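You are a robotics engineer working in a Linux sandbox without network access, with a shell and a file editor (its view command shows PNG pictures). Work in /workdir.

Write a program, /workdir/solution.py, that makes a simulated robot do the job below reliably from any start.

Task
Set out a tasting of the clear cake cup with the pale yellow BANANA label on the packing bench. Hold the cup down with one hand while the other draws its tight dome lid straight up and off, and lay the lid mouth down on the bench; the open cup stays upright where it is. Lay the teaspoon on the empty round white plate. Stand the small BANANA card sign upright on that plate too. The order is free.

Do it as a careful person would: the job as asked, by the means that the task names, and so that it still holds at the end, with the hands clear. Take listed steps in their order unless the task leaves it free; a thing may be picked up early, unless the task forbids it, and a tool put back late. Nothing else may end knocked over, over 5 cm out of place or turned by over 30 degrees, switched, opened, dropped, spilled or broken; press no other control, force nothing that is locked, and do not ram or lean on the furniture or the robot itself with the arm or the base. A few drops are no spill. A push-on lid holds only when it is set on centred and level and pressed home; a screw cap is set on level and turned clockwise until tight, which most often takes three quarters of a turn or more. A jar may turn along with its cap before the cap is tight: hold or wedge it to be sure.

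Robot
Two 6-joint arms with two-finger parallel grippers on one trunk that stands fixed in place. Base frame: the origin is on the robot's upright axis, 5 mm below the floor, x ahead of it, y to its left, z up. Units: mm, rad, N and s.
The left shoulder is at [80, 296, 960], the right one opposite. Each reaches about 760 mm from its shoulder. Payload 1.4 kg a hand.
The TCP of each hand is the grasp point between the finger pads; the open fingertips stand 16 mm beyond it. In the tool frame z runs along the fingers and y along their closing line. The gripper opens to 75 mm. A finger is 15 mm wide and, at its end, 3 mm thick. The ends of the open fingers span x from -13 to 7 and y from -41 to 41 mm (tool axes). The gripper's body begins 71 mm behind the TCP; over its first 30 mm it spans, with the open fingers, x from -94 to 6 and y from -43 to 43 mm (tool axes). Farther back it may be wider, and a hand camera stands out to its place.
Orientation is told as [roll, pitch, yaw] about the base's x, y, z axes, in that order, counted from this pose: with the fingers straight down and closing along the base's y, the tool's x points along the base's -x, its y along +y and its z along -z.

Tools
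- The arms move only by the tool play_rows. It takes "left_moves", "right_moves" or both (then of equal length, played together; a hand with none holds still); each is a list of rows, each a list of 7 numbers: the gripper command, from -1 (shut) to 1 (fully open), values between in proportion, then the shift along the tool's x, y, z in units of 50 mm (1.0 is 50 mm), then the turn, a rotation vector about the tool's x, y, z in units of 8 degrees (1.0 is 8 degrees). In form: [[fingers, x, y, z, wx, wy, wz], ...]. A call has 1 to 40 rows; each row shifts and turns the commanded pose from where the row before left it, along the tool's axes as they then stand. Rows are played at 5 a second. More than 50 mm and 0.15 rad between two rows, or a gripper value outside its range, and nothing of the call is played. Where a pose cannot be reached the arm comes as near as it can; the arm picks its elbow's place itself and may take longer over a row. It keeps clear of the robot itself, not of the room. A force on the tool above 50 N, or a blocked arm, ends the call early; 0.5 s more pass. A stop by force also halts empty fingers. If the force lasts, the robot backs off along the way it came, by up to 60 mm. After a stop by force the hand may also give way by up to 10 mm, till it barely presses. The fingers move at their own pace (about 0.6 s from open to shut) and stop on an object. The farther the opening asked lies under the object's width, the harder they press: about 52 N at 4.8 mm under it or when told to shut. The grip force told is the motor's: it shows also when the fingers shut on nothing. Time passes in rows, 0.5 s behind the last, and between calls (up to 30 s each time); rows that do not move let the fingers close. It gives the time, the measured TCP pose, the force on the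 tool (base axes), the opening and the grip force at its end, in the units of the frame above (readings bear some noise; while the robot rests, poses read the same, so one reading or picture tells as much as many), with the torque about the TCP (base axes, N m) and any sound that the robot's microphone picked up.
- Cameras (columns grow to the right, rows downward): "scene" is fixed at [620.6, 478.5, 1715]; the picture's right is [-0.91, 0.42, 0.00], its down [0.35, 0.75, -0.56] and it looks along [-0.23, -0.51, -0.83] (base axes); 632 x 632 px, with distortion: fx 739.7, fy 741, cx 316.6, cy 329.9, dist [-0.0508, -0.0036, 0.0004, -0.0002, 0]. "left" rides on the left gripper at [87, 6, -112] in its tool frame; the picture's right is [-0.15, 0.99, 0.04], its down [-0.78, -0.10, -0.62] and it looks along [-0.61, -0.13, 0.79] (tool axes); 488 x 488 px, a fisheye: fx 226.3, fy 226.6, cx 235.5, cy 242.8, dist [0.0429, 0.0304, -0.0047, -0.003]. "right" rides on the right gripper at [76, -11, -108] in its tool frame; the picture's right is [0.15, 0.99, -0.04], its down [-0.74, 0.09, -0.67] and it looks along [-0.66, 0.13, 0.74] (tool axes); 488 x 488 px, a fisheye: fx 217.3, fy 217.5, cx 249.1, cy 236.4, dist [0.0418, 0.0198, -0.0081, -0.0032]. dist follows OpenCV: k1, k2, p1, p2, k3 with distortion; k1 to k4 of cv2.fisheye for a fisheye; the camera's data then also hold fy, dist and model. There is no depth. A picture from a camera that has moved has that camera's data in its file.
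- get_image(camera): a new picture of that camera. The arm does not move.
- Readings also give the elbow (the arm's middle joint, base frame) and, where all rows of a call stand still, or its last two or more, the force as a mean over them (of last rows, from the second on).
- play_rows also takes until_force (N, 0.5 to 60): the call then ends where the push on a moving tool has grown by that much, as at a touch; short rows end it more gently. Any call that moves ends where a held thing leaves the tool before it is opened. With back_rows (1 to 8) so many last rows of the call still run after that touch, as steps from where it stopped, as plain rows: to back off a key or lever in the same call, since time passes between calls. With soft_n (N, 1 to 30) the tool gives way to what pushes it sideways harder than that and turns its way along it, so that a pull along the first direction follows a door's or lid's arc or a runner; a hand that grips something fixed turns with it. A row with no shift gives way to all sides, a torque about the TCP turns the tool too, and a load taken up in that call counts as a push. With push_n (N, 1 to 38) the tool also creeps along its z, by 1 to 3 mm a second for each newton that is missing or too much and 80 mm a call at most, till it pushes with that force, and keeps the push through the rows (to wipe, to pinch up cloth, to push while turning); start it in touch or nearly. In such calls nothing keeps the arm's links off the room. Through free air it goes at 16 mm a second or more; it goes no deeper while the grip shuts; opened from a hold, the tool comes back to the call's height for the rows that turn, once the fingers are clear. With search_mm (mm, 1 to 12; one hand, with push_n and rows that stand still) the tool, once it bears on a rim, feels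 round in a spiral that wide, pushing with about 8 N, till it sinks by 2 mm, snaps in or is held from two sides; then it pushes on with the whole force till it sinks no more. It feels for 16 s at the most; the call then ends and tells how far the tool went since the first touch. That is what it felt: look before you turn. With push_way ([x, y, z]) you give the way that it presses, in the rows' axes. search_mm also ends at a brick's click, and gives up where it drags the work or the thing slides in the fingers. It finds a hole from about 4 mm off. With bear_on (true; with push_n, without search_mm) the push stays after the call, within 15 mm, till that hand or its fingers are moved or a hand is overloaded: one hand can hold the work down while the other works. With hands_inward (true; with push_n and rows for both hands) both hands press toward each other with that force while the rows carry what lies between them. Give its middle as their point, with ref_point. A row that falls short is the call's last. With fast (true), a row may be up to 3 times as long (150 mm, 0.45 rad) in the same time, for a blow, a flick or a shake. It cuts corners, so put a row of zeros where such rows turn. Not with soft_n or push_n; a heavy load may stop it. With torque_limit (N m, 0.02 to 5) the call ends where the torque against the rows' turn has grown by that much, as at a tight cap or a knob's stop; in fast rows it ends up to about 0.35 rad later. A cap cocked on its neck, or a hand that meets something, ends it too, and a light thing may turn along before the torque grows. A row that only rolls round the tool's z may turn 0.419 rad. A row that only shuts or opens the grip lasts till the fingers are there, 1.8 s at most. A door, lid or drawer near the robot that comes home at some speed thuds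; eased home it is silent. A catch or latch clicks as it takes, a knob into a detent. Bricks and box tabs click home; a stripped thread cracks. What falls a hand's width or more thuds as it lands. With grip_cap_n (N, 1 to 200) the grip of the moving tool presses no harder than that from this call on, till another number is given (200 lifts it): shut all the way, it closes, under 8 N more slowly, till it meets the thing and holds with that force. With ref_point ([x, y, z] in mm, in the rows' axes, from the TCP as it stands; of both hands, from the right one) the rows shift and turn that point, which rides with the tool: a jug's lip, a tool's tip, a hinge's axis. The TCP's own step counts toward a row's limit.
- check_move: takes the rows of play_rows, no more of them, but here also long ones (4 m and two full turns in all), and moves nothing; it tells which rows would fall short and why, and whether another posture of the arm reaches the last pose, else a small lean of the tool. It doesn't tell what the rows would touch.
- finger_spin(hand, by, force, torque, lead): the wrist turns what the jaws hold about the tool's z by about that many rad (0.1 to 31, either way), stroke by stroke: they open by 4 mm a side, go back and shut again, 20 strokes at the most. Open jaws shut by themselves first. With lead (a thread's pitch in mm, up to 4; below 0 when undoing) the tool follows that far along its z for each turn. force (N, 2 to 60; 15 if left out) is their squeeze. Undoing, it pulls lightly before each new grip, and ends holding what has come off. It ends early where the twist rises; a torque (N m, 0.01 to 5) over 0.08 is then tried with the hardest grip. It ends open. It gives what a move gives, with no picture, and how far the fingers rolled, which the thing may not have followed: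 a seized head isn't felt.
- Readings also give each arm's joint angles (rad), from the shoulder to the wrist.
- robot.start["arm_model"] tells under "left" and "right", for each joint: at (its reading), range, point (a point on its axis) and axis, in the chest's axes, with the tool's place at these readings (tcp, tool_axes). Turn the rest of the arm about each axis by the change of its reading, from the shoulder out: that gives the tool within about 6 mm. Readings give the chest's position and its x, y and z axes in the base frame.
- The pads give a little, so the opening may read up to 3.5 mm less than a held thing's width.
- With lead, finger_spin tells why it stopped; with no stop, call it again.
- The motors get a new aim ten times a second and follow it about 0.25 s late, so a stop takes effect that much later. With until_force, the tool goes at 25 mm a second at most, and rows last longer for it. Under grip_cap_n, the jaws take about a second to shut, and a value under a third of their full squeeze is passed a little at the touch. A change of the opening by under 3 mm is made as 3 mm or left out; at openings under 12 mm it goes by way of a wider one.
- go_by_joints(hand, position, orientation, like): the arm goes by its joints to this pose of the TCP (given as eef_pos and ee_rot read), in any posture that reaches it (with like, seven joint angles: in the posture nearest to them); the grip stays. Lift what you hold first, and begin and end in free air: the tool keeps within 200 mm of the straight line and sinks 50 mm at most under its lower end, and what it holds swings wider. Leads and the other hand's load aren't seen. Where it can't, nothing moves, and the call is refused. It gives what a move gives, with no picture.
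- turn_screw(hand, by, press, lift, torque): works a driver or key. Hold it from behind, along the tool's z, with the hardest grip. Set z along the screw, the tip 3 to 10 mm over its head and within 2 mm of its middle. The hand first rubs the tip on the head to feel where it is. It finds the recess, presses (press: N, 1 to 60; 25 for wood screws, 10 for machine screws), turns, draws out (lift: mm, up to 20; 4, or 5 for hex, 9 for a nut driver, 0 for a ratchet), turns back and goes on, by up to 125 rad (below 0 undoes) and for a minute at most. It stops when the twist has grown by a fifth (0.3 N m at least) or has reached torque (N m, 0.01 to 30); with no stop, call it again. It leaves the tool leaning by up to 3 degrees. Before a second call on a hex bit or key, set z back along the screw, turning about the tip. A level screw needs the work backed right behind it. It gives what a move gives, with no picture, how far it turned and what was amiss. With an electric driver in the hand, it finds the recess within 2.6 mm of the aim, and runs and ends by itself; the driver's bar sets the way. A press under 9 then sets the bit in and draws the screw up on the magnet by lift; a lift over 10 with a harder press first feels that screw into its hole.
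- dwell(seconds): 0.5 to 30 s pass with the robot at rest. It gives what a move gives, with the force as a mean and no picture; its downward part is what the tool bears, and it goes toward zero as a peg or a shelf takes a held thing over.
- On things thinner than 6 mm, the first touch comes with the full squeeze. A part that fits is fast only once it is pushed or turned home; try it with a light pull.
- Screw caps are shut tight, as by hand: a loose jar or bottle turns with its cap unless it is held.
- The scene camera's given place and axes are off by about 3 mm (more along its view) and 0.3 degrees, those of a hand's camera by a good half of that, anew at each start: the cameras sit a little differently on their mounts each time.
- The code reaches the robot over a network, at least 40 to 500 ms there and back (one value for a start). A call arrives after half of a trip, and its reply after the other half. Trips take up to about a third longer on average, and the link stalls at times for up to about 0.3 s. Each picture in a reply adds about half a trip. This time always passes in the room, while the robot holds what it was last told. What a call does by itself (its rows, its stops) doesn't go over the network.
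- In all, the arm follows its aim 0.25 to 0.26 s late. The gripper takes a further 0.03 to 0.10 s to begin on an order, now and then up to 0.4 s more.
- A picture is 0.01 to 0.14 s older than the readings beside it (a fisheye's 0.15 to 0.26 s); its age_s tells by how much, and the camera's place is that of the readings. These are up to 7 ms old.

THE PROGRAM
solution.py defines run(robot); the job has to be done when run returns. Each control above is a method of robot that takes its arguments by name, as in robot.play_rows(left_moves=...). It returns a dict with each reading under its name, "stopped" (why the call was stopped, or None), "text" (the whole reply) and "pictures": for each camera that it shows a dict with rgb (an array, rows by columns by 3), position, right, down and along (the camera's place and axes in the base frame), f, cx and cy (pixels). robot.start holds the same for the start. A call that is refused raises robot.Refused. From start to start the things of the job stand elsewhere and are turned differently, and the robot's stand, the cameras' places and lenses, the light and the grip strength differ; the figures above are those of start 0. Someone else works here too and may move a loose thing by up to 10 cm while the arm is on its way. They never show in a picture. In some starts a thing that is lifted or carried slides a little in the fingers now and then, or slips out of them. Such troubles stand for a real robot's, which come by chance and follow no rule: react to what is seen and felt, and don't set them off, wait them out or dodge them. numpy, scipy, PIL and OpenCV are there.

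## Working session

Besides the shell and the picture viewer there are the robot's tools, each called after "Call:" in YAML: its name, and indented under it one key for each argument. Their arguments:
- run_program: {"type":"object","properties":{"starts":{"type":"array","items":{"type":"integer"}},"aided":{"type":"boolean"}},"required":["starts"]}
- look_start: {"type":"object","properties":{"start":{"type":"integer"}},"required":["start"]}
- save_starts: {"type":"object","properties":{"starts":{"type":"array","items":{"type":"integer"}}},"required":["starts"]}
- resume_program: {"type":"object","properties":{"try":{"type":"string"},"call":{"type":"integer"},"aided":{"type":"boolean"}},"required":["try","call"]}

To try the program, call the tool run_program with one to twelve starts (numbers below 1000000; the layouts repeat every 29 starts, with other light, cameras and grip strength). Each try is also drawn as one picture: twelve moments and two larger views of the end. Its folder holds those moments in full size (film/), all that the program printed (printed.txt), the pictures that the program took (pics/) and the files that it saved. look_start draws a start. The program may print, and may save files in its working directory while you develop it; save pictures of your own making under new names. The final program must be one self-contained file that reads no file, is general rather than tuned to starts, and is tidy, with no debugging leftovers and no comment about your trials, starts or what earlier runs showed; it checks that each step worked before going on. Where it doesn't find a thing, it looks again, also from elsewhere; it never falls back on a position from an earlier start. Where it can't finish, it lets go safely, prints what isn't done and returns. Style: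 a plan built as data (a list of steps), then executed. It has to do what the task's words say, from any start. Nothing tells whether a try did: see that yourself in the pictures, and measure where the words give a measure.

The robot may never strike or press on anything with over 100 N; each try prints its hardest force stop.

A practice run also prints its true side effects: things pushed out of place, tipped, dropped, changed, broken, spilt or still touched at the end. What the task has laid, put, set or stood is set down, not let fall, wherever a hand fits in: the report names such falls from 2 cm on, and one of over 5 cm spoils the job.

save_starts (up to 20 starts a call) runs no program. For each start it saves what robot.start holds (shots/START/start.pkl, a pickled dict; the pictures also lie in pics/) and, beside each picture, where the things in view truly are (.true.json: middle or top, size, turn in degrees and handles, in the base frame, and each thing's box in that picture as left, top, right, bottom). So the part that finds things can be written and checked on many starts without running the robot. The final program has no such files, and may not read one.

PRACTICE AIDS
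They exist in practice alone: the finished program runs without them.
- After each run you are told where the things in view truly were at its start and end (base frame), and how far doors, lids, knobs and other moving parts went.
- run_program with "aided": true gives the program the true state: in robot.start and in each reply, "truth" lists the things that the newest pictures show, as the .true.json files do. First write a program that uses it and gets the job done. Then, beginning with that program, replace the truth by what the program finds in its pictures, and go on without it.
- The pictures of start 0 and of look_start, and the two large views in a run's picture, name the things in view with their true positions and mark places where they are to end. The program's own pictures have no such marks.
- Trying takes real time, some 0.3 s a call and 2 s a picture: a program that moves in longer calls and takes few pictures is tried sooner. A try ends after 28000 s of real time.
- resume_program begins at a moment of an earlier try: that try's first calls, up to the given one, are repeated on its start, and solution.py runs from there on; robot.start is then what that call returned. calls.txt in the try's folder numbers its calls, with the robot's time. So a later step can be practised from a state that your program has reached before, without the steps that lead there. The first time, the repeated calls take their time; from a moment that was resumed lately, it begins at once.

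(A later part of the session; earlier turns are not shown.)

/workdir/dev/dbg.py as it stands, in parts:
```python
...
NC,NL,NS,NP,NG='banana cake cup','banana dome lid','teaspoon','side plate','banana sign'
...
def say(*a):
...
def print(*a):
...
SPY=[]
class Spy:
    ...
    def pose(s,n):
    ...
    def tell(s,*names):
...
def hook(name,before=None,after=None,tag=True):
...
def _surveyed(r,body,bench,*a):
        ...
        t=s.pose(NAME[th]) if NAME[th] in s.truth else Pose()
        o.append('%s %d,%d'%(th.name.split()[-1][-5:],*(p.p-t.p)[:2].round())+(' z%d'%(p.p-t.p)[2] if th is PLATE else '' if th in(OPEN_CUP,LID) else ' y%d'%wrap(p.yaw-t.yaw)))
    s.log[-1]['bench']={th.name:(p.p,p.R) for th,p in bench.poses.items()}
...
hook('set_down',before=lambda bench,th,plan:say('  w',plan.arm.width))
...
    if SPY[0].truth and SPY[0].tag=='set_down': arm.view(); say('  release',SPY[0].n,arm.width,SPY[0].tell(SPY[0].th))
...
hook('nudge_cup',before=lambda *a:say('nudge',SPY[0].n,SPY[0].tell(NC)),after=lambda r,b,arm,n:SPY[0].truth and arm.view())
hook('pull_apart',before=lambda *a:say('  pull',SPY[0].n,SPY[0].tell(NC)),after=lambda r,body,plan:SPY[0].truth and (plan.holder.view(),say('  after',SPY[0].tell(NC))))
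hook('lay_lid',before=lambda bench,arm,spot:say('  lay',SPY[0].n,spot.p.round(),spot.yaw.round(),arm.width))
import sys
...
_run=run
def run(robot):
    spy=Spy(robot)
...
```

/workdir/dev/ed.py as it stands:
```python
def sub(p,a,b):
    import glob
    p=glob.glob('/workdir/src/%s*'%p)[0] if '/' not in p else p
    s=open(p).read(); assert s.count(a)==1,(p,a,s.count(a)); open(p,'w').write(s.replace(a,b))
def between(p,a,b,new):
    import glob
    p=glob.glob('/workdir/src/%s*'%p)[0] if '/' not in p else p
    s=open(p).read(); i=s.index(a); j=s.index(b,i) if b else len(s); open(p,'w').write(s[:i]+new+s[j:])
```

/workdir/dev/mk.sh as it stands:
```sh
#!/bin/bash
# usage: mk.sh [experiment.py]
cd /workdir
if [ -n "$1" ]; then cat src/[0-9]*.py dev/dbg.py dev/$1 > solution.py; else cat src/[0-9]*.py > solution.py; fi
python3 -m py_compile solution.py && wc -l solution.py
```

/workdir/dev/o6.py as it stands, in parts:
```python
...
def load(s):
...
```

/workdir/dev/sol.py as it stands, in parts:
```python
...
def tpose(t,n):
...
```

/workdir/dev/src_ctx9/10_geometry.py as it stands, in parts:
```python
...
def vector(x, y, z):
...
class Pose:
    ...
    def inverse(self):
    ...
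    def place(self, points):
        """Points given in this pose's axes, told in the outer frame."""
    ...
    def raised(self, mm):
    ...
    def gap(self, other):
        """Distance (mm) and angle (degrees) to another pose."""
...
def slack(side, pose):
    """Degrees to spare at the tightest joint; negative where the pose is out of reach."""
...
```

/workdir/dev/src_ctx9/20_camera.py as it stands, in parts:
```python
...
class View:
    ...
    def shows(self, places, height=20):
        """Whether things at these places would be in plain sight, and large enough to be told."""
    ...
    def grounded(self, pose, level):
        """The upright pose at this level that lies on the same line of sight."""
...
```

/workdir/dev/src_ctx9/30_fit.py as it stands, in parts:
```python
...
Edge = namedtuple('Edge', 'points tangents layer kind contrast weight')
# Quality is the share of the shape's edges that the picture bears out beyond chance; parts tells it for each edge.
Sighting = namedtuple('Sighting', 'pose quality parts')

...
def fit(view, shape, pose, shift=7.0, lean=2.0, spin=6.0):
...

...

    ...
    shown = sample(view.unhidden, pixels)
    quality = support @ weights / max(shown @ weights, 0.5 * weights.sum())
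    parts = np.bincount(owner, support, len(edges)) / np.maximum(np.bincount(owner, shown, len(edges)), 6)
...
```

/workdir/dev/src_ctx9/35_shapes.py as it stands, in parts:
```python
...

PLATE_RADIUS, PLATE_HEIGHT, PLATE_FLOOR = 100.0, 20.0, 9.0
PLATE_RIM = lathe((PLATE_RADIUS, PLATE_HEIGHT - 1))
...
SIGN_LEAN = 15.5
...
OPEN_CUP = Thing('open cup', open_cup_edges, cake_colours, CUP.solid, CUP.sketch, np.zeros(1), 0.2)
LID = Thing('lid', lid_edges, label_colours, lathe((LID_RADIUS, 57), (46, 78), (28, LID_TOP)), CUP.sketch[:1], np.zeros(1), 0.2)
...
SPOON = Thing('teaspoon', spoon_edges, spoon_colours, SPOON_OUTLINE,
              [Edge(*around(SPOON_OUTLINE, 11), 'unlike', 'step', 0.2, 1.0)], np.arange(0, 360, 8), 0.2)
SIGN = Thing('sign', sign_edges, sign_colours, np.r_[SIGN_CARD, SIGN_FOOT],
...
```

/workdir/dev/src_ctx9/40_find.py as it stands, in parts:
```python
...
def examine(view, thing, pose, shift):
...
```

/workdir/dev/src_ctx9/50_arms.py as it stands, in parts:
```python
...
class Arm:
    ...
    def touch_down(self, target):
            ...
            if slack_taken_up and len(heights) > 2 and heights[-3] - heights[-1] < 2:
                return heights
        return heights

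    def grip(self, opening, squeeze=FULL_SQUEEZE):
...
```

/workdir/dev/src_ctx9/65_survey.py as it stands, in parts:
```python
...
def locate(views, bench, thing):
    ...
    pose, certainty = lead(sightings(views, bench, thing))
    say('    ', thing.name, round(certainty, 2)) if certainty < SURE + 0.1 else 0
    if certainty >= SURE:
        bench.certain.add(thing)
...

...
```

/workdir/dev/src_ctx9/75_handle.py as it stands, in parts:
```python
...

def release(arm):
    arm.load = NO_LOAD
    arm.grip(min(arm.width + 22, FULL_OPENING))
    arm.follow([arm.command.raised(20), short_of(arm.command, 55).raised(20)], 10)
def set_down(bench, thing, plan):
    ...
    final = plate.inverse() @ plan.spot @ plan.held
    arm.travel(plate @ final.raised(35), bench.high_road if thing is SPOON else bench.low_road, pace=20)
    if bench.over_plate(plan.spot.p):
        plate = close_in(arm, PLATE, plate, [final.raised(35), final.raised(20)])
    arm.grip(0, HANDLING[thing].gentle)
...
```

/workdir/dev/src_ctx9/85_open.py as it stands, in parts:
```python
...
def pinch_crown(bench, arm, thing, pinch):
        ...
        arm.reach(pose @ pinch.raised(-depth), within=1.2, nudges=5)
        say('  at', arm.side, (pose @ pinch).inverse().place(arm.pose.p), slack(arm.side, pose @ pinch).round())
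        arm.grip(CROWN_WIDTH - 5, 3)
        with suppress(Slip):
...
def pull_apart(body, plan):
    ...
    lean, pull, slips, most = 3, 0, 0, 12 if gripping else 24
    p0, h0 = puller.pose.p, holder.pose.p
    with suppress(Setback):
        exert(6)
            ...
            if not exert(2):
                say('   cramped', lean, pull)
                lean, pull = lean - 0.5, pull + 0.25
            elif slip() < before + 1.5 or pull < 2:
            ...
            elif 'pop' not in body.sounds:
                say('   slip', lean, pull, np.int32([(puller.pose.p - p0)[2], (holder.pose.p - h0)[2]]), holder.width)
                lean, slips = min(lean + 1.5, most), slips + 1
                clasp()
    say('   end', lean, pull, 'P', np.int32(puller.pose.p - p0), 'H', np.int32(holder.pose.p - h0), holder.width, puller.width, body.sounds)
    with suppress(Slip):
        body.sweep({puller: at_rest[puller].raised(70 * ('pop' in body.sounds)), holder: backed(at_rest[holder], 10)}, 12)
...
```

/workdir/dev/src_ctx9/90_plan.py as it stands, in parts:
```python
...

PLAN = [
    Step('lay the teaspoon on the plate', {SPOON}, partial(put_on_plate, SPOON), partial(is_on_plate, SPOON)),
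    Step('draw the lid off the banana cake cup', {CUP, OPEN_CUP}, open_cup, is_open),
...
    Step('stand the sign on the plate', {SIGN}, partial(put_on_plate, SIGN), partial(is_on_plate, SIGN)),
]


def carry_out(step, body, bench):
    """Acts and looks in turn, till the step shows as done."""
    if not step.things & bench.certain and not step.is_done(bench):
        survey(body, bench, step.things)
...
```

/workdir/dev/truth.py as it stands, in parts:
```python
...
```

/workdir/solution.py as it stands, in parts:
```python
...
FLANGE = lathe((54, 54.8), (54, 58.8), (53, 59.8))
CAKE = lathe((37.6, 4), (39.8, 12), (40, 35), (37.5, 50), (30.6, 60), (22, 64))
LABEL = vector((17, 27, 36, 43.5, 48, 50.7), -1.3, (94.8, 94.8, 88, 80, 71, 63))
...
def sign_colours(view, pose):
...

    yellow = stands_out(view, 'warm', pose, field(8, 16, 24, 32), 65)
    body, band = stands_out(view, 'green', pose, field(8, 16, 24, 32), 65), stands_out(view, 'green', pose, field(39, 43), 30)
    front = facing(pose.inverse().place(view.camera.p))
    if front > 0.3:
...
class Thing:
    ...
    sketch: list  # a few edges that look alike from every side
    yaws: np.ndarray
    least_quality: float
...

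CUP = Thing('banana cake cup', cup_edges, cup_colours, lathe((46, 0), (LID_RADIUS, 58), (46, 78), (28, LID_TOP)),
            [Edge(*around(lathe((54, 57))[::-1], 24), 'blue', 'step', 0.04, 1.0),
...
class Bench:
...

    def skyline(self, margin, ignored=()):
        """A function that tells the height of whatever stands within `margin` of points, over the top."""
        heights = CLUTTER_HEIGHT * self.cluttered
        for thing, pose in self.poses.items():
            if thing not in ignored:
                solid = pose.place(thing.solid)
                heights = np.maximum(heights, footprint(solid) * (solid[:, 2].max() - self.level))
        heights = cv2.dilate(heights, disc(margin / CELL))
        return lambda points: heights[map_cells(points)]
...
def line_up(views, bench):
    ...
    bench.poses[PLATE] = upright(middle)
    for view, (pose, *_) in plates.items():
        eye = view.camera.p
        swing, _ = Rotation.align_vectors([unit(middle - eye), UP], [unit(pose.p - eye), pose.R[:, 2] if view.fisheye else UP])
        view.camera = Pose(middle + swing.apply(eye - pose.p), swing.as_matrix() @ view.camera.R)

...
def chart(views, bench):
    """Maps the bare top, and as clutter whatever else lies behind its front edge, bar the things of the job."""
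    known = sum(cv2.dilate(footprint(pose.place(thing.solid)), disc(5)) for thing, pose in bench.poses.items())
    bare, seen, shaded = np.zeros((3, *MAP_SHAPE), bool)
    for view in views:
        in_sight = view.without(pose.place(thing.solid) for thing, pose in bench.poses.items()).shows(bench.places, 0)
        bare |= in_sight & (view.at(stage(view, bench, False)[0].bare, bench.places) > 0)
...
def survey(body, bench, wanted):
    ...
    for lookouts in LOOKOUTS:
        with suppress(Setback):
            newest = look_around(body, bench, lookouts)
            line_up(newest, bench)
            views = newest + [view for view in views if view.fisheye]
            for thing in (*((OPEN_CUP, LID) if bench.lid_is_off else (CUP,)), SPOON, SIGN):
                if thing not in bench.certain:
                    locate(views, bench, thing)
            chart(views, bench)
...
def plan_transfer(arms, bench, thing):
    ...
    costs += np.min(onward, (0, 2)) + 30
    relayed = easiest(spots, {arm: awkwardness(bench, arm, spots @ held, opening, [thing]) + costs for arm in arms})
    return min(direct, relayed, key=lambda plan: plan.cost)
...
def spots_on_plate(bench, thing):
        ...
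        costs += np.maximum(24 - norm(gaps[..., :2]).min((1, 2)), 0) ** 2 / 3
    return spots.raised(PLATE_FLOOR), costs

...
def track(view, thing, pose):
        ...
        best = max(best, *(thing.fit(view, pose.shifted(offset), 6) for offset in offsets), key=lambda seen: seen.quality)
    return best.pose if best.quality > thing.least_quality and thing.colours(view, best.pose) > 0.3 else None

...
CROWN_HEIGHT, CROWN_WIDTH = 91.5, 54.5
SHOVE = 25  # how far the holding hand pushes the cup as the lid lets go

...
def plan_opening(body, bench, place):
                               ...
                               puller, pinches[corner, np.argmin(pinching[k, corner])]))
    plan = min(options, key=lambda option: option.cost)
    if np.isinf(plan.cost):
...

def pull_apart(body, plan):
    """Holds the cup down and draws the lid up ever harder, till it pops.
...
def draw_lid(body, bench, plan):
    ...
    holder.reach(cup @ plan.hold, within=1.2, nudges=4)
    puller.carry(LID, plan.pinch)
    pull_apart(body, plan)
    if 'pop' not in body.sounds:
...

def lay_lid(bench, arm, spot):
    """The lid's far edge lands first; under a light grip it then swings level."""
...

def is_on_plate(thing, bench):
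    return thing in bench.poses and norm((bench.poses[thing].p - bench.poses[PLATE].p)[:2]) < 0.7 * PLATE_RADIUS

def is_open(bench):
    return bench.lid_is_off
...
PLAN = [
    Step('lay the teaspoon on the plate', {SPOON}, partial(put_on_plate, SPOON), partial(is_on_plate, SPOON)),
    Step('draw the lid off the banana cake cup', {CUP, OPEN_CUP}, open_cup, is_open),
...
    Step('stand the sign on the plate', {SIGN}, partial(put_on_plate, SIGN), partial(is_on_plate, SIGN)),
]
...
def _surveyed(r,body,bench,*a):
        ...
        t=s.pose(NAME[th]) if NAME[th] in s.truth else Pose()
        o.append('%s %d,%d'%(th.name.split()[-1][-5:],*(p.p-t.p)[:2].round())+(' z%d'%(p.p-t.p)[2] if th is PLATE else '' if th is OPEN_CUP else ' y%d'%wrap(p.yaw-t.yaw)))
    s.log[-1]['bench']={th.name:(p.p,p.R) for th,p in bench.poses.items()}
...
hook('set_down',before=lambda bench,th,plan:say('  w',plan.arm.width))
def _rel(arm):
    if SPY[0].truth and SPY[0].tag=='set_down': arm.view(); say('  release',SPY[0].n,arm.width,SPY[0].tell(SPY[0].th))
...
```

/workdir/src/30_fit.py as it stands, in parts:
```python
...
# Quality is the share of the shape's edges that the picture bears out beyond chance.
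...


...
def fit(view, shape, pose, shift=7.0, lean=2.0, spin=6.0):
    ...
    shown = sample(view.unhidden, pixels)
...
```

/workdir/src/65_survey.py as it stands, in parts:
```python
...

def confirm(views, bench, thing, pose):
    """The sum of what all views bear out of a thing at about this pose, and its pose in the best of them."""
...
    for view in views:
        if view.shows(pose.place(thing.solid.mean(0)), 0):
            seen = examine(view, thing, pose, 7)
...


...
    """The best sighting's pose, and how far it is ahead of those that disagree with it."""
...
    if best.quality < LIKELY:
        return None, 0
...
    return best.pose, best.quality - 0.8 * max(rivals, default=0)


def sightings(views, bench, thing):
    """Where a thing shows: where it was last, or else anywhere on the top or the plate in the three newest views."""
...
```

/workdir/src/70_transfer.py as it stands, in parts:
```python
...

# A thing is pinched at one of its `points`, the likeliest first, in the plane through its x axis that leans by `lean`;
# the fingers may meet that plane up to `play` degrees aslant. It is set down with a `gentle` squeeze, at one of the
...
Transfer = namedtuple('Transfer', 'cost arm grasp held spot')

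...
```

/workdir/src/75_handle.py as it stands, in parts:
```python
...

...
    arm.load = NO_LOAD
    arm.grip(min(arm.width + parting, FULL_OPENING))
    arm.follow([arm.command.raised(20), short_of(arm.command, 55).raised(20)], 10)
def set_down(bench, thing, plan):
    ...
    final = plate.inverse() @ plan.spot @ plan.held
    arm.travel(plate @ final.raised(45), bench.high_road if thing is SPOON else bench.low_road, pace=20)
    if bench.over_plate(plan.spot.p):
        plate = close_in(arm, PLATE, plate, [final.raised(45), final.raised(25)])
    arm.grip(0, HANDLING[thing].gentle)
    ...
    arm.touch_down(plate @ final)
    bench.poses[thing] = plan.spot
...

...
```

View /workdir/dev/z.png

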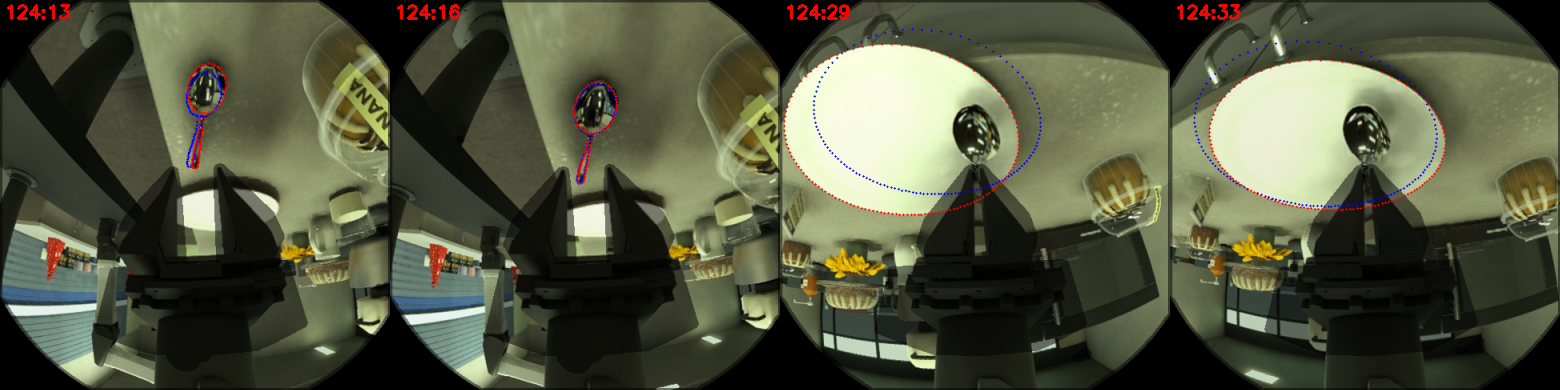

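```bash
cd /workdir && cp -r src dev/src_ctx9 && cat > /tmp/e.py <<'E'
exec(open('/workdir/dev/ed.py').read())
between('70','# A thing is pinched','Transfer =','''# A thing is pinched at one of its `points`, the likeliest first, in the plane through its x axis that leans by `lean`;
# the fingers may meet that plane up to `play` degrees aslant. It is set down with a `gentle` squeeze, at one of the
# `offsets` from the plate's middle, and the fingers then open by `parting`.
Handling = namedtuple('Handling', 'points lean play opening gentle offsets parting')
HANDLING = {SPOON: Handling(vector((-5, 12, -25, -42), 0, 10), 0, 20, 34, 6, (39,), 13),
            SIGN: Handling(vector((0, -20, 20), -4, 35), SIGN_LEAN, 36, 48, 20, (12, 18, 24, 30), 22)}
''')
sub('75','def release(arm):','def release(arm, parting=22):')
sub('75','arm.width + 22','arm.width + parting')
sub('75','''    bench.poses[thing] = plan.spot
    release(arm)''','''    bench.poses[thing] = plan.spot
    release(arm, HANDLING[thing].parting)''')
sub('75','arm.travel(plate @ final.raised(35)','arm.travel(plate @ final.raised(45)')
sub('75','[final.raised(35), final.raised(20)]','[final.raised(45), final.raised(25)]')
sub('/workdir/dev/dbg.py','def _rel(arm):','def _rel(arm,*a):')
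# debugging leftovers
sub('30',"; parts tells it for each edge.\nSighting = namedtuple('Sighting', 'pose quality parts')",".\nSighting = namedtuple('Sighting', 'pose quality')")
between('30','    quality = support','','''    return Sighting(pose, support @ weights / max(shown @ weights, 0.5 * weights.sum()))
''')
between('65','def confirm','def lead','''def confirm(views, bench, thing, pose):
    """The sum of what all views bear out of a thing at about this pose, and its pose in the best of them."""
    found, level = [Sighting(pose, 0.0)], resting_level(bench, thing, pose.p)
    for view in views:
        if view.shows(pose.place(thing.solid.mean(0)), 0):
            seen = examine(view, thing, pose, 7)
            found.append(Sighting(view.grounded(seen.pose, level), max(seen.quality - CHANCE, 0)))
    return Sighting(max(found, key=lambda seen: seen.quality).pose, sum(seen.quality for seen in found))


''')
between('65','def lead','def sightings','''def lead(found):
    """The best sighting's pose, and how far it is ahead of those that disagree with it."""
    best = max(found, key=lambda seen: seen.quality, default=Sighting(None, 0))
    if best.quality < LIKELY:
        return None, 0
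    rivals = [seen.quality for seen in found if max(seen.pose.gap(best.pose)) > 25]
    return best.pose, best.quality - 0.8 * max(rivals, default=0)


''')
sub('65',"    say('    ', thing.name, round(certainty, 2)) if certainty < SURE + 0.1 else 0\n","")
sub('85',"        say('  at', arm.side, (pose @ pinch).inverse().place(arm.pose.p), slack(arm.side, pose @ pinch).round())\n","")
sub('85',"                say('   cramped', lean, pull)\n","")
sub('85',"                say('   slip', lean, pull, np.int32([(puller.pose.p - p0)[2], (holder.pose.p - h0)[2]]), holder.width)\n","")
sub('85',"    say('   end', lean, pull, 'P', np.int32(puller.pose.p - p0), 'H', np.int32(holder.pose.p - h0), holder.width, puller.width, body.sounds)\n","")
sub('85',"    p0, h0 = puller.pose.p, holder.pose.p\n","")
sub('50',"                return heights\n        return heights\n","                return\n")
s=open('/workdir/dev/dbg.py').read()
s=s.replace("_run=run\n","""import sys
_sweep=Body.sweep
def _sw(self,aims,rows):
    f=sys._getframe(1)
    if f.f_code.co_name=='pull_apart':
        v=f.f_locals; say('   end','%.1f'%v['lean'],'%.1f/%d'%(v['pull'],v['slips']),']',v['holder'].width,v['puller'].width,self.sounds)
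    return _sweep(self,aims,rows)
Body.sweep=_sw
hook('sightings',after=lambda r,views,bench,th:lead(r)[1]<SURE+.1 and say('    ',th.name,round(lead(r)[1],2)),tag=False)
_run=run
""").replace("'' if th is OPEN_CUP else","'' if th in(OPEN_CUP,LID) else")
open('/workdir/dev/dbg.py','w').write(s)
E
python3 /tmp/e.py; grep -n "say(" src/*; sed -n 1,59p src/10_geometry.py; cat src/20_camera.py; awk 'length>120{print FILENAME":"FNR": "$0}' src/*
```

```text
# ---------------------------------------------------------------- geometry

UP = np.array([0.0, 0.0, 1.0])


def norm(v):
    return np.linalg.norm(v, axis=-1)


def unit(v):
    return np.asarray(v, float) / (norm(v)[..., None] + 1e-12)


def heading(degrees):
    a = np.radians(degrees)
    return np.stack([np.cos(a), np.sin(a), np.zeros_like(a)], -1)


def azimuth(v):
    return np.degrees(np.arctan2(v[..., 1], v[..., 0]))


def wrap(degrees):
    return (degrees + 180) % 360 - 180


def turn(axis, degrees):
    """Rotation matrices about the axis 'x', 'y' or 'z'."""
    a = np.radians(degrees)
    i, j, k = {'x': (0, 1, 2), 'y': (1, 2, 0), 'z': (2, 0, 1)}[axis]
    m = np.zeros(np.shape(a) + (3, 3))
    m[..., i, i] = 1
    m[..., j, j] = m[..., k, k] = np.cos(a)
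    m[..., k, j] = np.sin(a)
    m[..., j, k] = -np.sin(a)
    return m


def from_rotvec(v):
    return Rotation.from_rotvec(v).as_matrix()


def to_rotvec(m):
    return Rotation.from_matrix(m).as_rotvec()


def vector(x, y, z):
    return np.stack(np.broadcast_arrays(x, y, z), -1).astype(float)


def combinations(*values):
    return [g.ravel() for g in np.meshgrid(*values, indexing='ij')]


class Pose:
    """A rigid placement, or an array of them: position p and axes R (in columns)."""



# ---------------------------------------------------------------- pictures

def blur(image, sigma):
    return cv2.GaussianBlur(image.astype(np.float32), (0, 0), sigma)


def disc(radius):
    size = 2 * int(round(radius)) + 1
    return cv2.getStructuringElement(cv2.MORPH_ELLIPSE, (size, size))


def sample(image, pixels):
    shape = pixels.shape[:-1]
    at = pixels.astype(np.float32).reshape(-1, shape[-1], 2)
    values = cv2.remap(image, at[..., 0], at[..., 1], cv2.INTER_LINEAR, borderMode=cv2.BORDER_REPLICATE)
    return values.reshape(shape + image.shape[2:])


def picture_layers(rgb):
    colours = np.log(blur(rgb, 0.7) + 12)
    light, (red, green, blue) = colours.mean(-1), cv2.split(colours)
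    background = np.log(cv2.medianBlur(rgb, 53).astype(np.float32) + 12)
    unlike = np.tanh((np.abs(colours - background).mean(-1) / 0.3) ** 2)
    busy = np.tanh((cv2.morphologyEx(blur(light, 0.6), cv2.MORPH_GRADIENT, disc(1)) / 0.25) ** 2)
    return {'light': light, 'green': green, 'blue': blue, 'warm': red - blue, 'yellow': 2 * green - 1.5 * blue,
            'lemon': 3.5 * green - 2.5 * red - blue, 'unlike': cv2.morphologyEx(unlike, cv2.MORPH_CLOSE, disc(3)),
            'busy': cv2.erode(cv2.dilate(busy, disc(4)), disc(5))}


class View:
    """One picture, its camera's geometry, and the layers in which things are sought."""

    def __init__(self, picture):
        self.rgb = np.ascontiguousarray(picture['rgb'], np.uint8)
        axes = np.array([picture['right'], picture['down'], picture['along']]).T
        self.camera = Pose(picture['position'], Rotation.from_matrix(axes).as_matrix())
        self.focal = np.array([picture['f'], picture.get('fy', picture['f'])])
        self.centre = np.array([picture['cx'], picture['cy']])
        self.lens = np.array(picture.get('dist', np.zeros(5)))
        self.fisheye = picture.get('model') == 'fisheye'
        self.layers = picture_layers(self.rgb)
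        self.bare, self.foreground = np.ones(self.rgb.shape[:2], np.float32), np.zeros((0, 2))
        self.unhidden = np.zeros_like(self.bare)
        self.unhidden[3:-3, 3:-3] = 1
        if self.fisheye:
            self.unhidden *= cv2.erode((blur(self.rgb.max(-1), 1) > 9).astype(np.uint8), disc(5))

    def pixels(self, points):
        seen = (points - self.camera.p) @ self.camera.R
        k = self.lens
        if self.fisheye:
            radius = norm(seen[..., :2]) + 1e-9
            angle = np.arctan2(radius, seen[..., 2])
            stretch = np.polyval([k[3], k[2], k[1], k[0], 1], np.minimum(angle ** 2, 1.9))
            flat = seen[..., :2] * (angle * stretch / radius)[..., None]
        else:
            flat = seen[..., :2] / np.maximum(seen[..., 2:], 1)
            square = np.minimum(np.sum(flat ** 2, -1, keepdims=True), 1.5)
            skew = np.array([k[3], k[2]])
            flat = flat * (np.polyval([k[4], k[1], k[0], 1], square) + 2 * (flat @ skew)[..., None]) + square * skew
        return flat * self.focal + self.centre

    def cells(self, points):
        cells = np.clip(self.pixels(points).round(), 0, np.array(self.unhidden.shape[::-1]) - 1).astype(int)
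        return cells[..., 1], cells[..., 0]

    def at(self, image, points):
        return image[self.cells(points)]

    def outline(self, points):
        return cv2.convexHull(np.clip(self.pixels(points), -3000, 3000).round().astype(np.int32))

    def hide(self, points, margin=3):
        """Marks the part of the picture that a convex body covers."""
        if np.max((points - self.camera.p) @ self.camera.R[:, 2]) > 0:
            hull = self.outline(points)
            cv2.fillConvexPoly(self.unhidden, hull, 0)
            cv2.polylines(self.unhidden, [hull], True, 0, 2 * margin + 1)

    def without(self, solids):
        view = copy(self)
        view.unhidden = self.unhidden.copy()
        for points in solids:
            view.hide(points)
        return view

    def shows(self, places, height=20):
        """Whether things at these places would be in plain sight, and large enough to be told."""
        return (norm(places - self.camera.p) < 2.4 * self.focal[0]) & (self.at(self.unhidden, places + UP * height) > 0)

    def grounded(self, pose, level):
        """The upright pose at this level that lies on the same line of sight."""
        ray = pose.p - self.camera.p
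        return upright(pose.p + ray * (level - pose.p[2]) / ray[2], pose.yaw)
src/35_shapes.py:67:         edges.append(Edge(np.r_[points + half, points - half], np.r_[-tangents, tangents], 'blue', 'step', 0.06, weight))
src/35_shapes.py:140:     body, band = stands_out(view, 'green', pose, field(8, 16, 24, 32), 65), stands_out(view, 'green', pose, field(39, 43), 30)
src/35_shapes.py:166: LID = Thing('lid', lid_edges, label_colours, lathe((LID_RADIUS, 57), (46, 78), (28, LID_TOP)), CUP.sketch[:1], np.zeros(1), 0.2)
src/65_survey.py:38:         swing, _ = Rotation.align_vectors([unit(middle - eye), UP], [unit(pose.p - eye), pose.R[:, 2] if view.fisheye else UP])
src/65_survey.py:46:     view = view.without(pose.place(thing.solid) for thing, pose in bench.poses.items() if not (on_plate and thing is PLATE))
src/70_transfer.py:48:     """Hand poses on a thing, with their costs: a row for each way of holding it, a column for each way of meeting it."""
src/70_transfer.py:71:         return Transfer(costs[arm][k], arm, grasps[k, np.argmin(taking[arm][k])], held[k, 0], spots[np.argmin(leaving[arm][k])])
src/70_transfer.py:74:     serving = {arm: awkwardness(bench, arm, spots @ held, opening, [thing, PLATE]) + costs - costs.min() for arm in arms}
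src/75_handle.py:10:         offsets = 0.09 * heading(np.arange(0, 360, 60))[:, :2] @ np.array([across * norm(sight), np.cross(sight, across)])
src/75_handle.py:11:         best = max(best, *(thing.fit(view, pose.shifted(offset), 6) for offset in offsets), key=lambda seen: seen.quality)
src/75_handle.py:16:     """Takes the hand through poses told in the thing's axes, steering by its camera. Returns the thing's pose as seen."""
src/80_lid.py:84:         options.append(Opening(costs[k, corner], cup.inverse() @ cups[k], holder, holds[corner, np.argmin(holding[k, corner])],
src/85_open.py:6:     """Brings the hand to where a grasp on the cup, or on a lid lying on it, begins. Returns the pose as seen from there."""
src/85_open.py:92:         while 'pop' not in body.sounds and holds_lid(puller) and pull < 26 and slips < 14 and puller.pose.p[2] < height + 28:
src/85_open.py:102:         body.sweep({puller: at_rest[puller].raised(70 * ('pop' in body.sounds)), holder: backed(at_rest[holder], 10)}, 12)
```

```bash
cd /workdir && cat > /tmp/e.py <<'E'
exec(open('/workdir/dev/ed.py').read())
between('20',"    return {'light'",'class View','''    return {'light': light, 'green': green, 'blue': blue, 'warm': red - blue, 'lemon': 3.5 * green - 2.5 * red - blue,
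            'unlike': cv2.morphologyEx(unlike, cv2.MORPH_CLOSE, disc(3)),
            'busy': cv2.erode(cv2.dilate(busy, disc(4)), disc(5))}


''')
sub('35',"        edges.append(Edge(np.r_[points + half, points - half], np.r_[-tangents, tangents], 'blue', 'step', 0.06, weight))","        both_sides = np.r_[points + half, points - half], np.r_[-tangents, tangents]\n        edges.append(Edge(*both_sides, 'blue', 'step', 0.06, weight))")
between('35',"    yellow = stands_out","    front = facing",'''    yellow, body = (stands_out(view, layer, pose, field(8, 16, 24, 32), 65) for layer in ('warm', 'green'))
    band = stands_out(view, 'green', pose, field(39, 43), 30)
''')
between('35',"    yaws: np.ndarray","    def fit",'''    yaws: range = range(1)
    least_quality: float = 0.2

''')
between('35',"CUP = Thing('banana","",'''CUP = Thing('banana cake cup', cup_edges, cup_colours, np.r_[lathe((46, 0)), DOME],
            [Edge(*around(lathe((54, 57))[::-1], 24), 'blue', 'step', 0.04, 1.0),
             Edge(*around(lathe((39, 35))[::-1], 24), 'warm', 'step', 0.1, 1.5)])
OPEN_CUP = Thing('open cup', open_cup_edges, cake_colours, CUP.solid, CUP.sketch)
LID = Thing('lid', lid_edges, label_colours, DOME, CUP.sketch[:1])
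PLATE = Thing('plate', plate_edges, plate_colours, lathe((95, 0), (PLATE_RADIUS + 2, PLATE_HEIGHT)),
              [Edge(*around(PLATE_RIM[::-1], 16), 'light', 'step', 0.1, 1.0)], least_quality=0.45)
SPOON = Thing('teaspoon', spoon_edges, spoon_colours, SPOON_OUTLINE,
              [Edge(*around(SPOON_OUTLINE, 11), 'unlike', 'step', 0.2, 1.0)], yaws=range(0, 360, 8))
SIGN = Thing('sign', sign_edges, sign_colours, np.r_[SIGN_CARD, SIGN_FOOT],
             [Edge(*along(SIGN_CARD, 11), 'blue', 'ridge', 0.03, 1.0),
              Edge(*around(SIGN_BAND, 11), 'green', 'step', 0.15, 1.0)], yaws=range(0, 360, 10))
''')
sub('35',"CAKE = lathe","DOME = lathe((LID_RADIUS, LID_MOUTH), (46, 78), (28, LID_TOP))\nCAKE = lathe")
between('65',"        eye = view.camera.p","        view.camera = Pose",'''        eye, normal = view.camera.p, pose.R[:, 2] if view.fisheye else UP
        swing, _ = Rotation.align_vectors([unit(middle - eye), UP], [unit(pose.p - eye), normal])
''')
sub('65',"(pose, *_) in plates","(pose, _) in plates")
sub('65',"view.without(pose.place(thing.solid) for thing, pose in bench.poses.items() if not (on_plate and thing is PLATE))","view.without(bench.solids([PLATE] if on_plate else []))")
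sub('65',"cv2.dilate(footprint(pose.place(thing.solid)), disc(5)) for thing, pose in bench.poses.items())","cv2.dilate(footprint(solid), disc(5)) for solid in bench.solids())")
sub('65',"view.without(pose.place(thing.solid) for thing, pose in bench.poses.items())","view.without(bench.solids())")
sub('60','''    def skyline(''','''    def solids(self, ignored=()):
        return [pose.place(thing.solid) for thing, pose in self.poses.items() if thing not in ignored]

    def skyline(''')
between('60',"        for thing, pose in self.poses.items():\n            if thing","        heights = cv2.dilate",'''        for solid in self.solids(ignored):
            heights = np.maximum(heights, footprint(solid) * (solid[:, 2].max() - self.level))
''')
sub('70',"Hand poses on a thing, with their costs: a row for each way of holding it, a column for each way of meeting it.","Hand poses on a thing, with costs: a row for each way of holding it, a column for each way of meeting it.")
sub('70',"        return Transfer(costs[arm][k], arm, grasps[k, np.argmin(taking[arm][k])], held[k, 0], spots[np.argmin(leaving[arm][k])])","        grasp, spot = grasps[k, np.argmin(taking[arm][k])], spots[np.argmin(leaving[arm][k])]\n        return Transfer(costs[arm][k], arm, grasp, held[k, 0], spot)")
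sub('70'," + costs - costs.min() for arm in arms}"," + costs for arm in arms}")
sub('70',"return spots.raised(PLATE_FLOOR), costs","return spots.raised(PLATE_FLOOR), costs - costs.min()")
between('75',"        offsets = 0.09","    return best.pose if",'''        for x, y, _ in 0.09 * heading(np.arange(0, 360, 60)):
            nearby = pose.shifted(x * across * norm(sight) + y * np.cross(sight, across))
            best = max(best, thing.fit(view, nearby, 6), key=lambda seen: seen.quality)
''')
sub('75',"Returns the thing's pose as seen.","Returns the pose as seen.")
between('80',"        options.append(Opening","    plan = min(options",'''        hold, pinch = holds[corner, np.argmin(holding[k, corner])], pinches[corner, np.argmin(pinching[k, corner])]
        options.append(Opening(costs[k, corner], cup.inverse() @ cups[k], holder, hold, puller, pinch))
''')
sub('85',"begins. Returns the pose as seen from there.","begins. Returns the pose as seen.")
between('85','def pull_apart','def lay_lid','''class Tug:
    """The two hands at work on the cup: they `pull` it and its lid apart, and `lean` on each other for friction (N)."""

    def __init__(self, body, holder, puller):
        self.body, self.holder, self.puller = body, holder, puller
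        self.at_rest = {arm: arm.command for arm in body.arms}
        self.gripping = holder.opening > 0
        along = way_of(puller.pose)
        self.upward = UP - 0.2 * self.gripping * along
        self.across = unit(np.cross(along, np.cross(way_of(holder.pose), along)))
        self.lever = holder.pose.place((0, 0, 16)) - puller.pose.place((5, 0, 10))
        self.highest = puller.pose.p[2] + 28
        self.lean, self.pull, self.slips = 3, 0, 0

    @property
    def popped(self):
        return 'pop' in self.body.sounds

    @property
    def hopeless(self):
        return not holds_lid(self.puller) or self.pull > 26 or self.slips > 13 or self.puller.pose.p[2] > self.highest

    @property
    def slippage(self):
        return self.puller.pose.p[2] - self.holder.pose.p[2] - self.holder.width

    def exert(self, rows):
        """Both hands shift toward the holding one, lest it spring far at the pop. Tells whether they had room."""
        holder, puller = self.holder, self.puller
        drawing = self.pull * self.upward - self.lean * self.across
        holding = 0.55 * self.pull * UP - 2 * self.across - drawing
        aims = {puller: straining(puller.side, self.at_rest[puller], drawing, np.cross(self.lever, drawing)),
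                holder: straining(holder.side, self.at_rest[holder], holding)}
        give = 1.5 * (3 - self.lean) * self.gripping * self.across
        with suppress(Slip):
            return self.body.sweep({arm: aim.shifted(give) for arm, aim in aims.items()}, rows)
        return True

    def clasp(self):
        if self.gripping:
            self.holder.grip(CORNER_WIDTH, self.lean + 2)
            self.holder.opening = max(self.holder.width - 3.5, CORNER_WIDTH)

    def lean_harder(self, by):
        self.lean = min(self.lean + by, 12 if self.gripping else 24)

    def pull_apart(self):
        """Pulls ever harder till the lid pops, and leans harder whenever the hold on the cup slips."""
        self.exert(6)
        self.clasp()
        while not self.popped and not self.hopeless:
            before = self.slippage
            if not self.exert(2):
                self.lean_harder(-0.5)
                self.pull += 0.25
            elif self.slippage < before + 1.5 or self.pull < 2:
                self.lean_harder(min(self.slips / 4, 1) if self.gripping else 0.5)
                self.pull += 0.5
            elif not self.popped:
                self.lean_harder(1.5)
                self.slips += 1
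                self.clasp()

    def part(self):
        """Lifts the lid if it is off, and takes the holding hand away."""
        holder, puller = self.holder, self.puller
        aims = {puller: self.at_rest[puller].raised(70 * self.popped), holder: backed(self.at_rest[holder], 10)}
        with suppress(Slip):
            self.body.sweep(aims, 12)
        holder.grip(FULL_OPENING * self.gripping)
        holder.follow([backed(holder.command, 35, 15), backed(holder.command, 70, 70)], 12)


def draw_lid(body, bench, plan):
    holder, puller = plan.holder, plan.puller
    holder.opening = FULL_OPENING if holder is body.left else 0
    cup = approach(bench, holder, CUP, plan.hold)
    pinch_crown(bench, puller, CUP, plan.pinch)
    cup = close_in(holder, CUP, cup, [backed(plan.hold, 45, 35), backed(plan.hold, 20, 2)], within=1.5)
    holder.reach(cup @ plan.hold, within=1.2, nudges=4)
    tug = Tug(body, holder, puller)
    with suppress(Setback):
        tug.pull_apart()
    if tug.popped:
        bench.lid_is_off, bench.poses[OPEN_CUP] = True, bench.poses.pop(CUP)
        puller.carry(LID, plan.pinch, tug.at_rest[puller])
    tug.part()
    if not tug.popped:
        raise Setback('the lid did not come off')
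    holder.travel(PARKED[holder.side], bench.high_road)


''')
sub('85','''    if tug.popped:
        bench.lid_is_off, bench.poses[OPEN_CUP] = True, bench.poses.pop(CUP)
        puller.carry(LID, plan.pinch, tug.at_rest[puller])
    tug.part()
    if not tug.popped:
        raise Setback('the lid did not come off')
''','''    with suppress(Setback):
        tug.part()
    if not tug.popped:
        puller.load = NO_LOAD
        raise Setback('the lid did not come off')
    bench.lid_is_off, bench.poses[OPEN_CUP] = True, bench.poses.pop(CUP)
''')
sub('85','''    tug = Tug(body''','''    puller.carry(LID, plan.pinch)
    tug = Tug(body''')
sub('80',"SHOVE = 25","CORNER_WIDTH = 64.0  # fingers that close farther than this slide off the cup's wall\nSHOVE = 25")
between('90','def is_on_plate','def is_open','''def is_on_plate(thing, within, bench):
    return thing in bench.poses and norm((bench.poses[thing].p - bench.poses[PLATE].p)[:2]) < within


''')
sub('90','partial(is_on_plate, SPOON)','partial(is_on_plate, SPOON, 70)')
sub('90','partial(is_on_plate, SIGN)','partial(is_on_plate, SIGN, 70)')
s=open('/workdir/dev/dbg.py').read()
i=s.index("import sys\n_sweep"); j=s.index("hook('sightings'"); s=s[:i]+'''_part=Tug.part
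def _pt(t):
    say('   end','%.1f'%t.lean,'%.1f/%d'%(t.pull,t.slips),']',t.holder.width,t.puller.width,t.body.sounds,SPY[0].n); _part(t)
    if SPY[0].truth: t.holder.view(); say('  after',SPY[0].tell(NC))
Tug.part=_pt
'''+s[j:]
i=s.index("hook('pull_apart'"); j=s.index("hook('lay_lid'"); s=s[:i]+s[j:]
open('/workdir/dev/dbg.py','w').write(s)
E
python3 /tmp/e.py; awk 'length>120{print FILENAME":"FNR": "$0}' src/*; bash dev/mk.sh; python3 -m pyflakes solution.py; cat > /tmp/g.py <<'E'
exec(open('/workdir/dev/sol.py').read())
for d in sorted(glob.glob('runs/04[56]*')+glob.glob('runs/05[12]*')):
    L=pickle.load(open(d+'/log.pkl','rb')); e=[e for e in L if 'bench' in e][-1]; b=e['bench']; t=e['truth']
    if 'sign' in b:
        ex=lambda P,c:norm((P.place(SIGN_FOOT)-c)[:,:2]).max()
        print(d[-3:],'%d/%d'%(ex(Pose(*b['sign']),b['plate'][0]),ex(tpose(t,NG),tpose(t,NP).p)),'t%d'%t[NG]['tilt'],end='; ')
E
python3 /tmp/g.py
```

```text
1581 solution.py
100 61/65 t0; 101 66/68 t0; 102 63/60 t0; 103 66/67 t0; 104 68/61 t0; 105 60/61 t0; 106 56/65 t0; 107 63/63 t0; 108 72/70 t0; 109 60/60 t0; 110 63/63 t0; 111 210/213 t0; 112 56/64 t0; 113 76/75 t11; 114 62/65 t0; 115 61/68 t0; 116 64/61 t0; 117 248/267 t0; 118 77/66 t0; 119 56/56 t0; 122 63/60 t0; 132 66/69 t0; 138 55/54 t0; 140 54/51 t0; t23 54/59 t0; rt7 67/67 t0; 106 69/67 t0; 120 64/59 t0; 121 55/62 t0; 123 55/54 t0; 124 57/59 t0; 125 65/66 t0; t23 243/244 t0; rt7 62/64 t0; 
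python3.13: No module named pyflakes
```

```bash
cd /workdir && cat > /tmp/e.py <<'E'
exec(open('/workdir/dev/ed.py').read())
between('90','def is_on_plate','def is_open','''def is_on_plate(thing, radius, bench):
    """Whether all of a thing is within this radius of the plate's middle."""
    if thing not in bench.poses:
        return False
    return norm((bench.poses[thing].place(thing.solid) - bench.poses[PLATE].p)[:, :2]).max() < radius


''')
between('90','PLAN = [','def carry_out','''PLAN = [
    Step('lay the teaspoon on the plate', {SPOON},
         partial(put_on_plate, SPOON), partial(is_on_plate, SPOON, PLATE_RADIUS + 15)),
    Step('draw the lid off the banana cake cup', {CUP, OPEN_CUP}, open_cup, is_open),
    Step('lay the lid mouth down on the bench', {OPEN_CUP}, move_lid, lid_is_laid),
    Step('stand the sign on the plate', {SIGN},
         partial(put_on_plate, SIGN), partial(is_on_plate, SIGN, PLATE_FLAT_RADIUS)),
]


''')
sub('35',"PLATE_RADIUS, PLATE_HEIGHT, PLATE_FLOOR = 100.0, 20.0, 9.0","PLATE_RADIUS, PLATE_FLAT_RADIUS, PLATE_HEIGHT, PLATE_FLOOR = 100.0, 74.0, 20.0, 9.0")
E
python3 /tmp/e.py; bash dev/mk.sh none.py
```

```text
1666 solution.py
```

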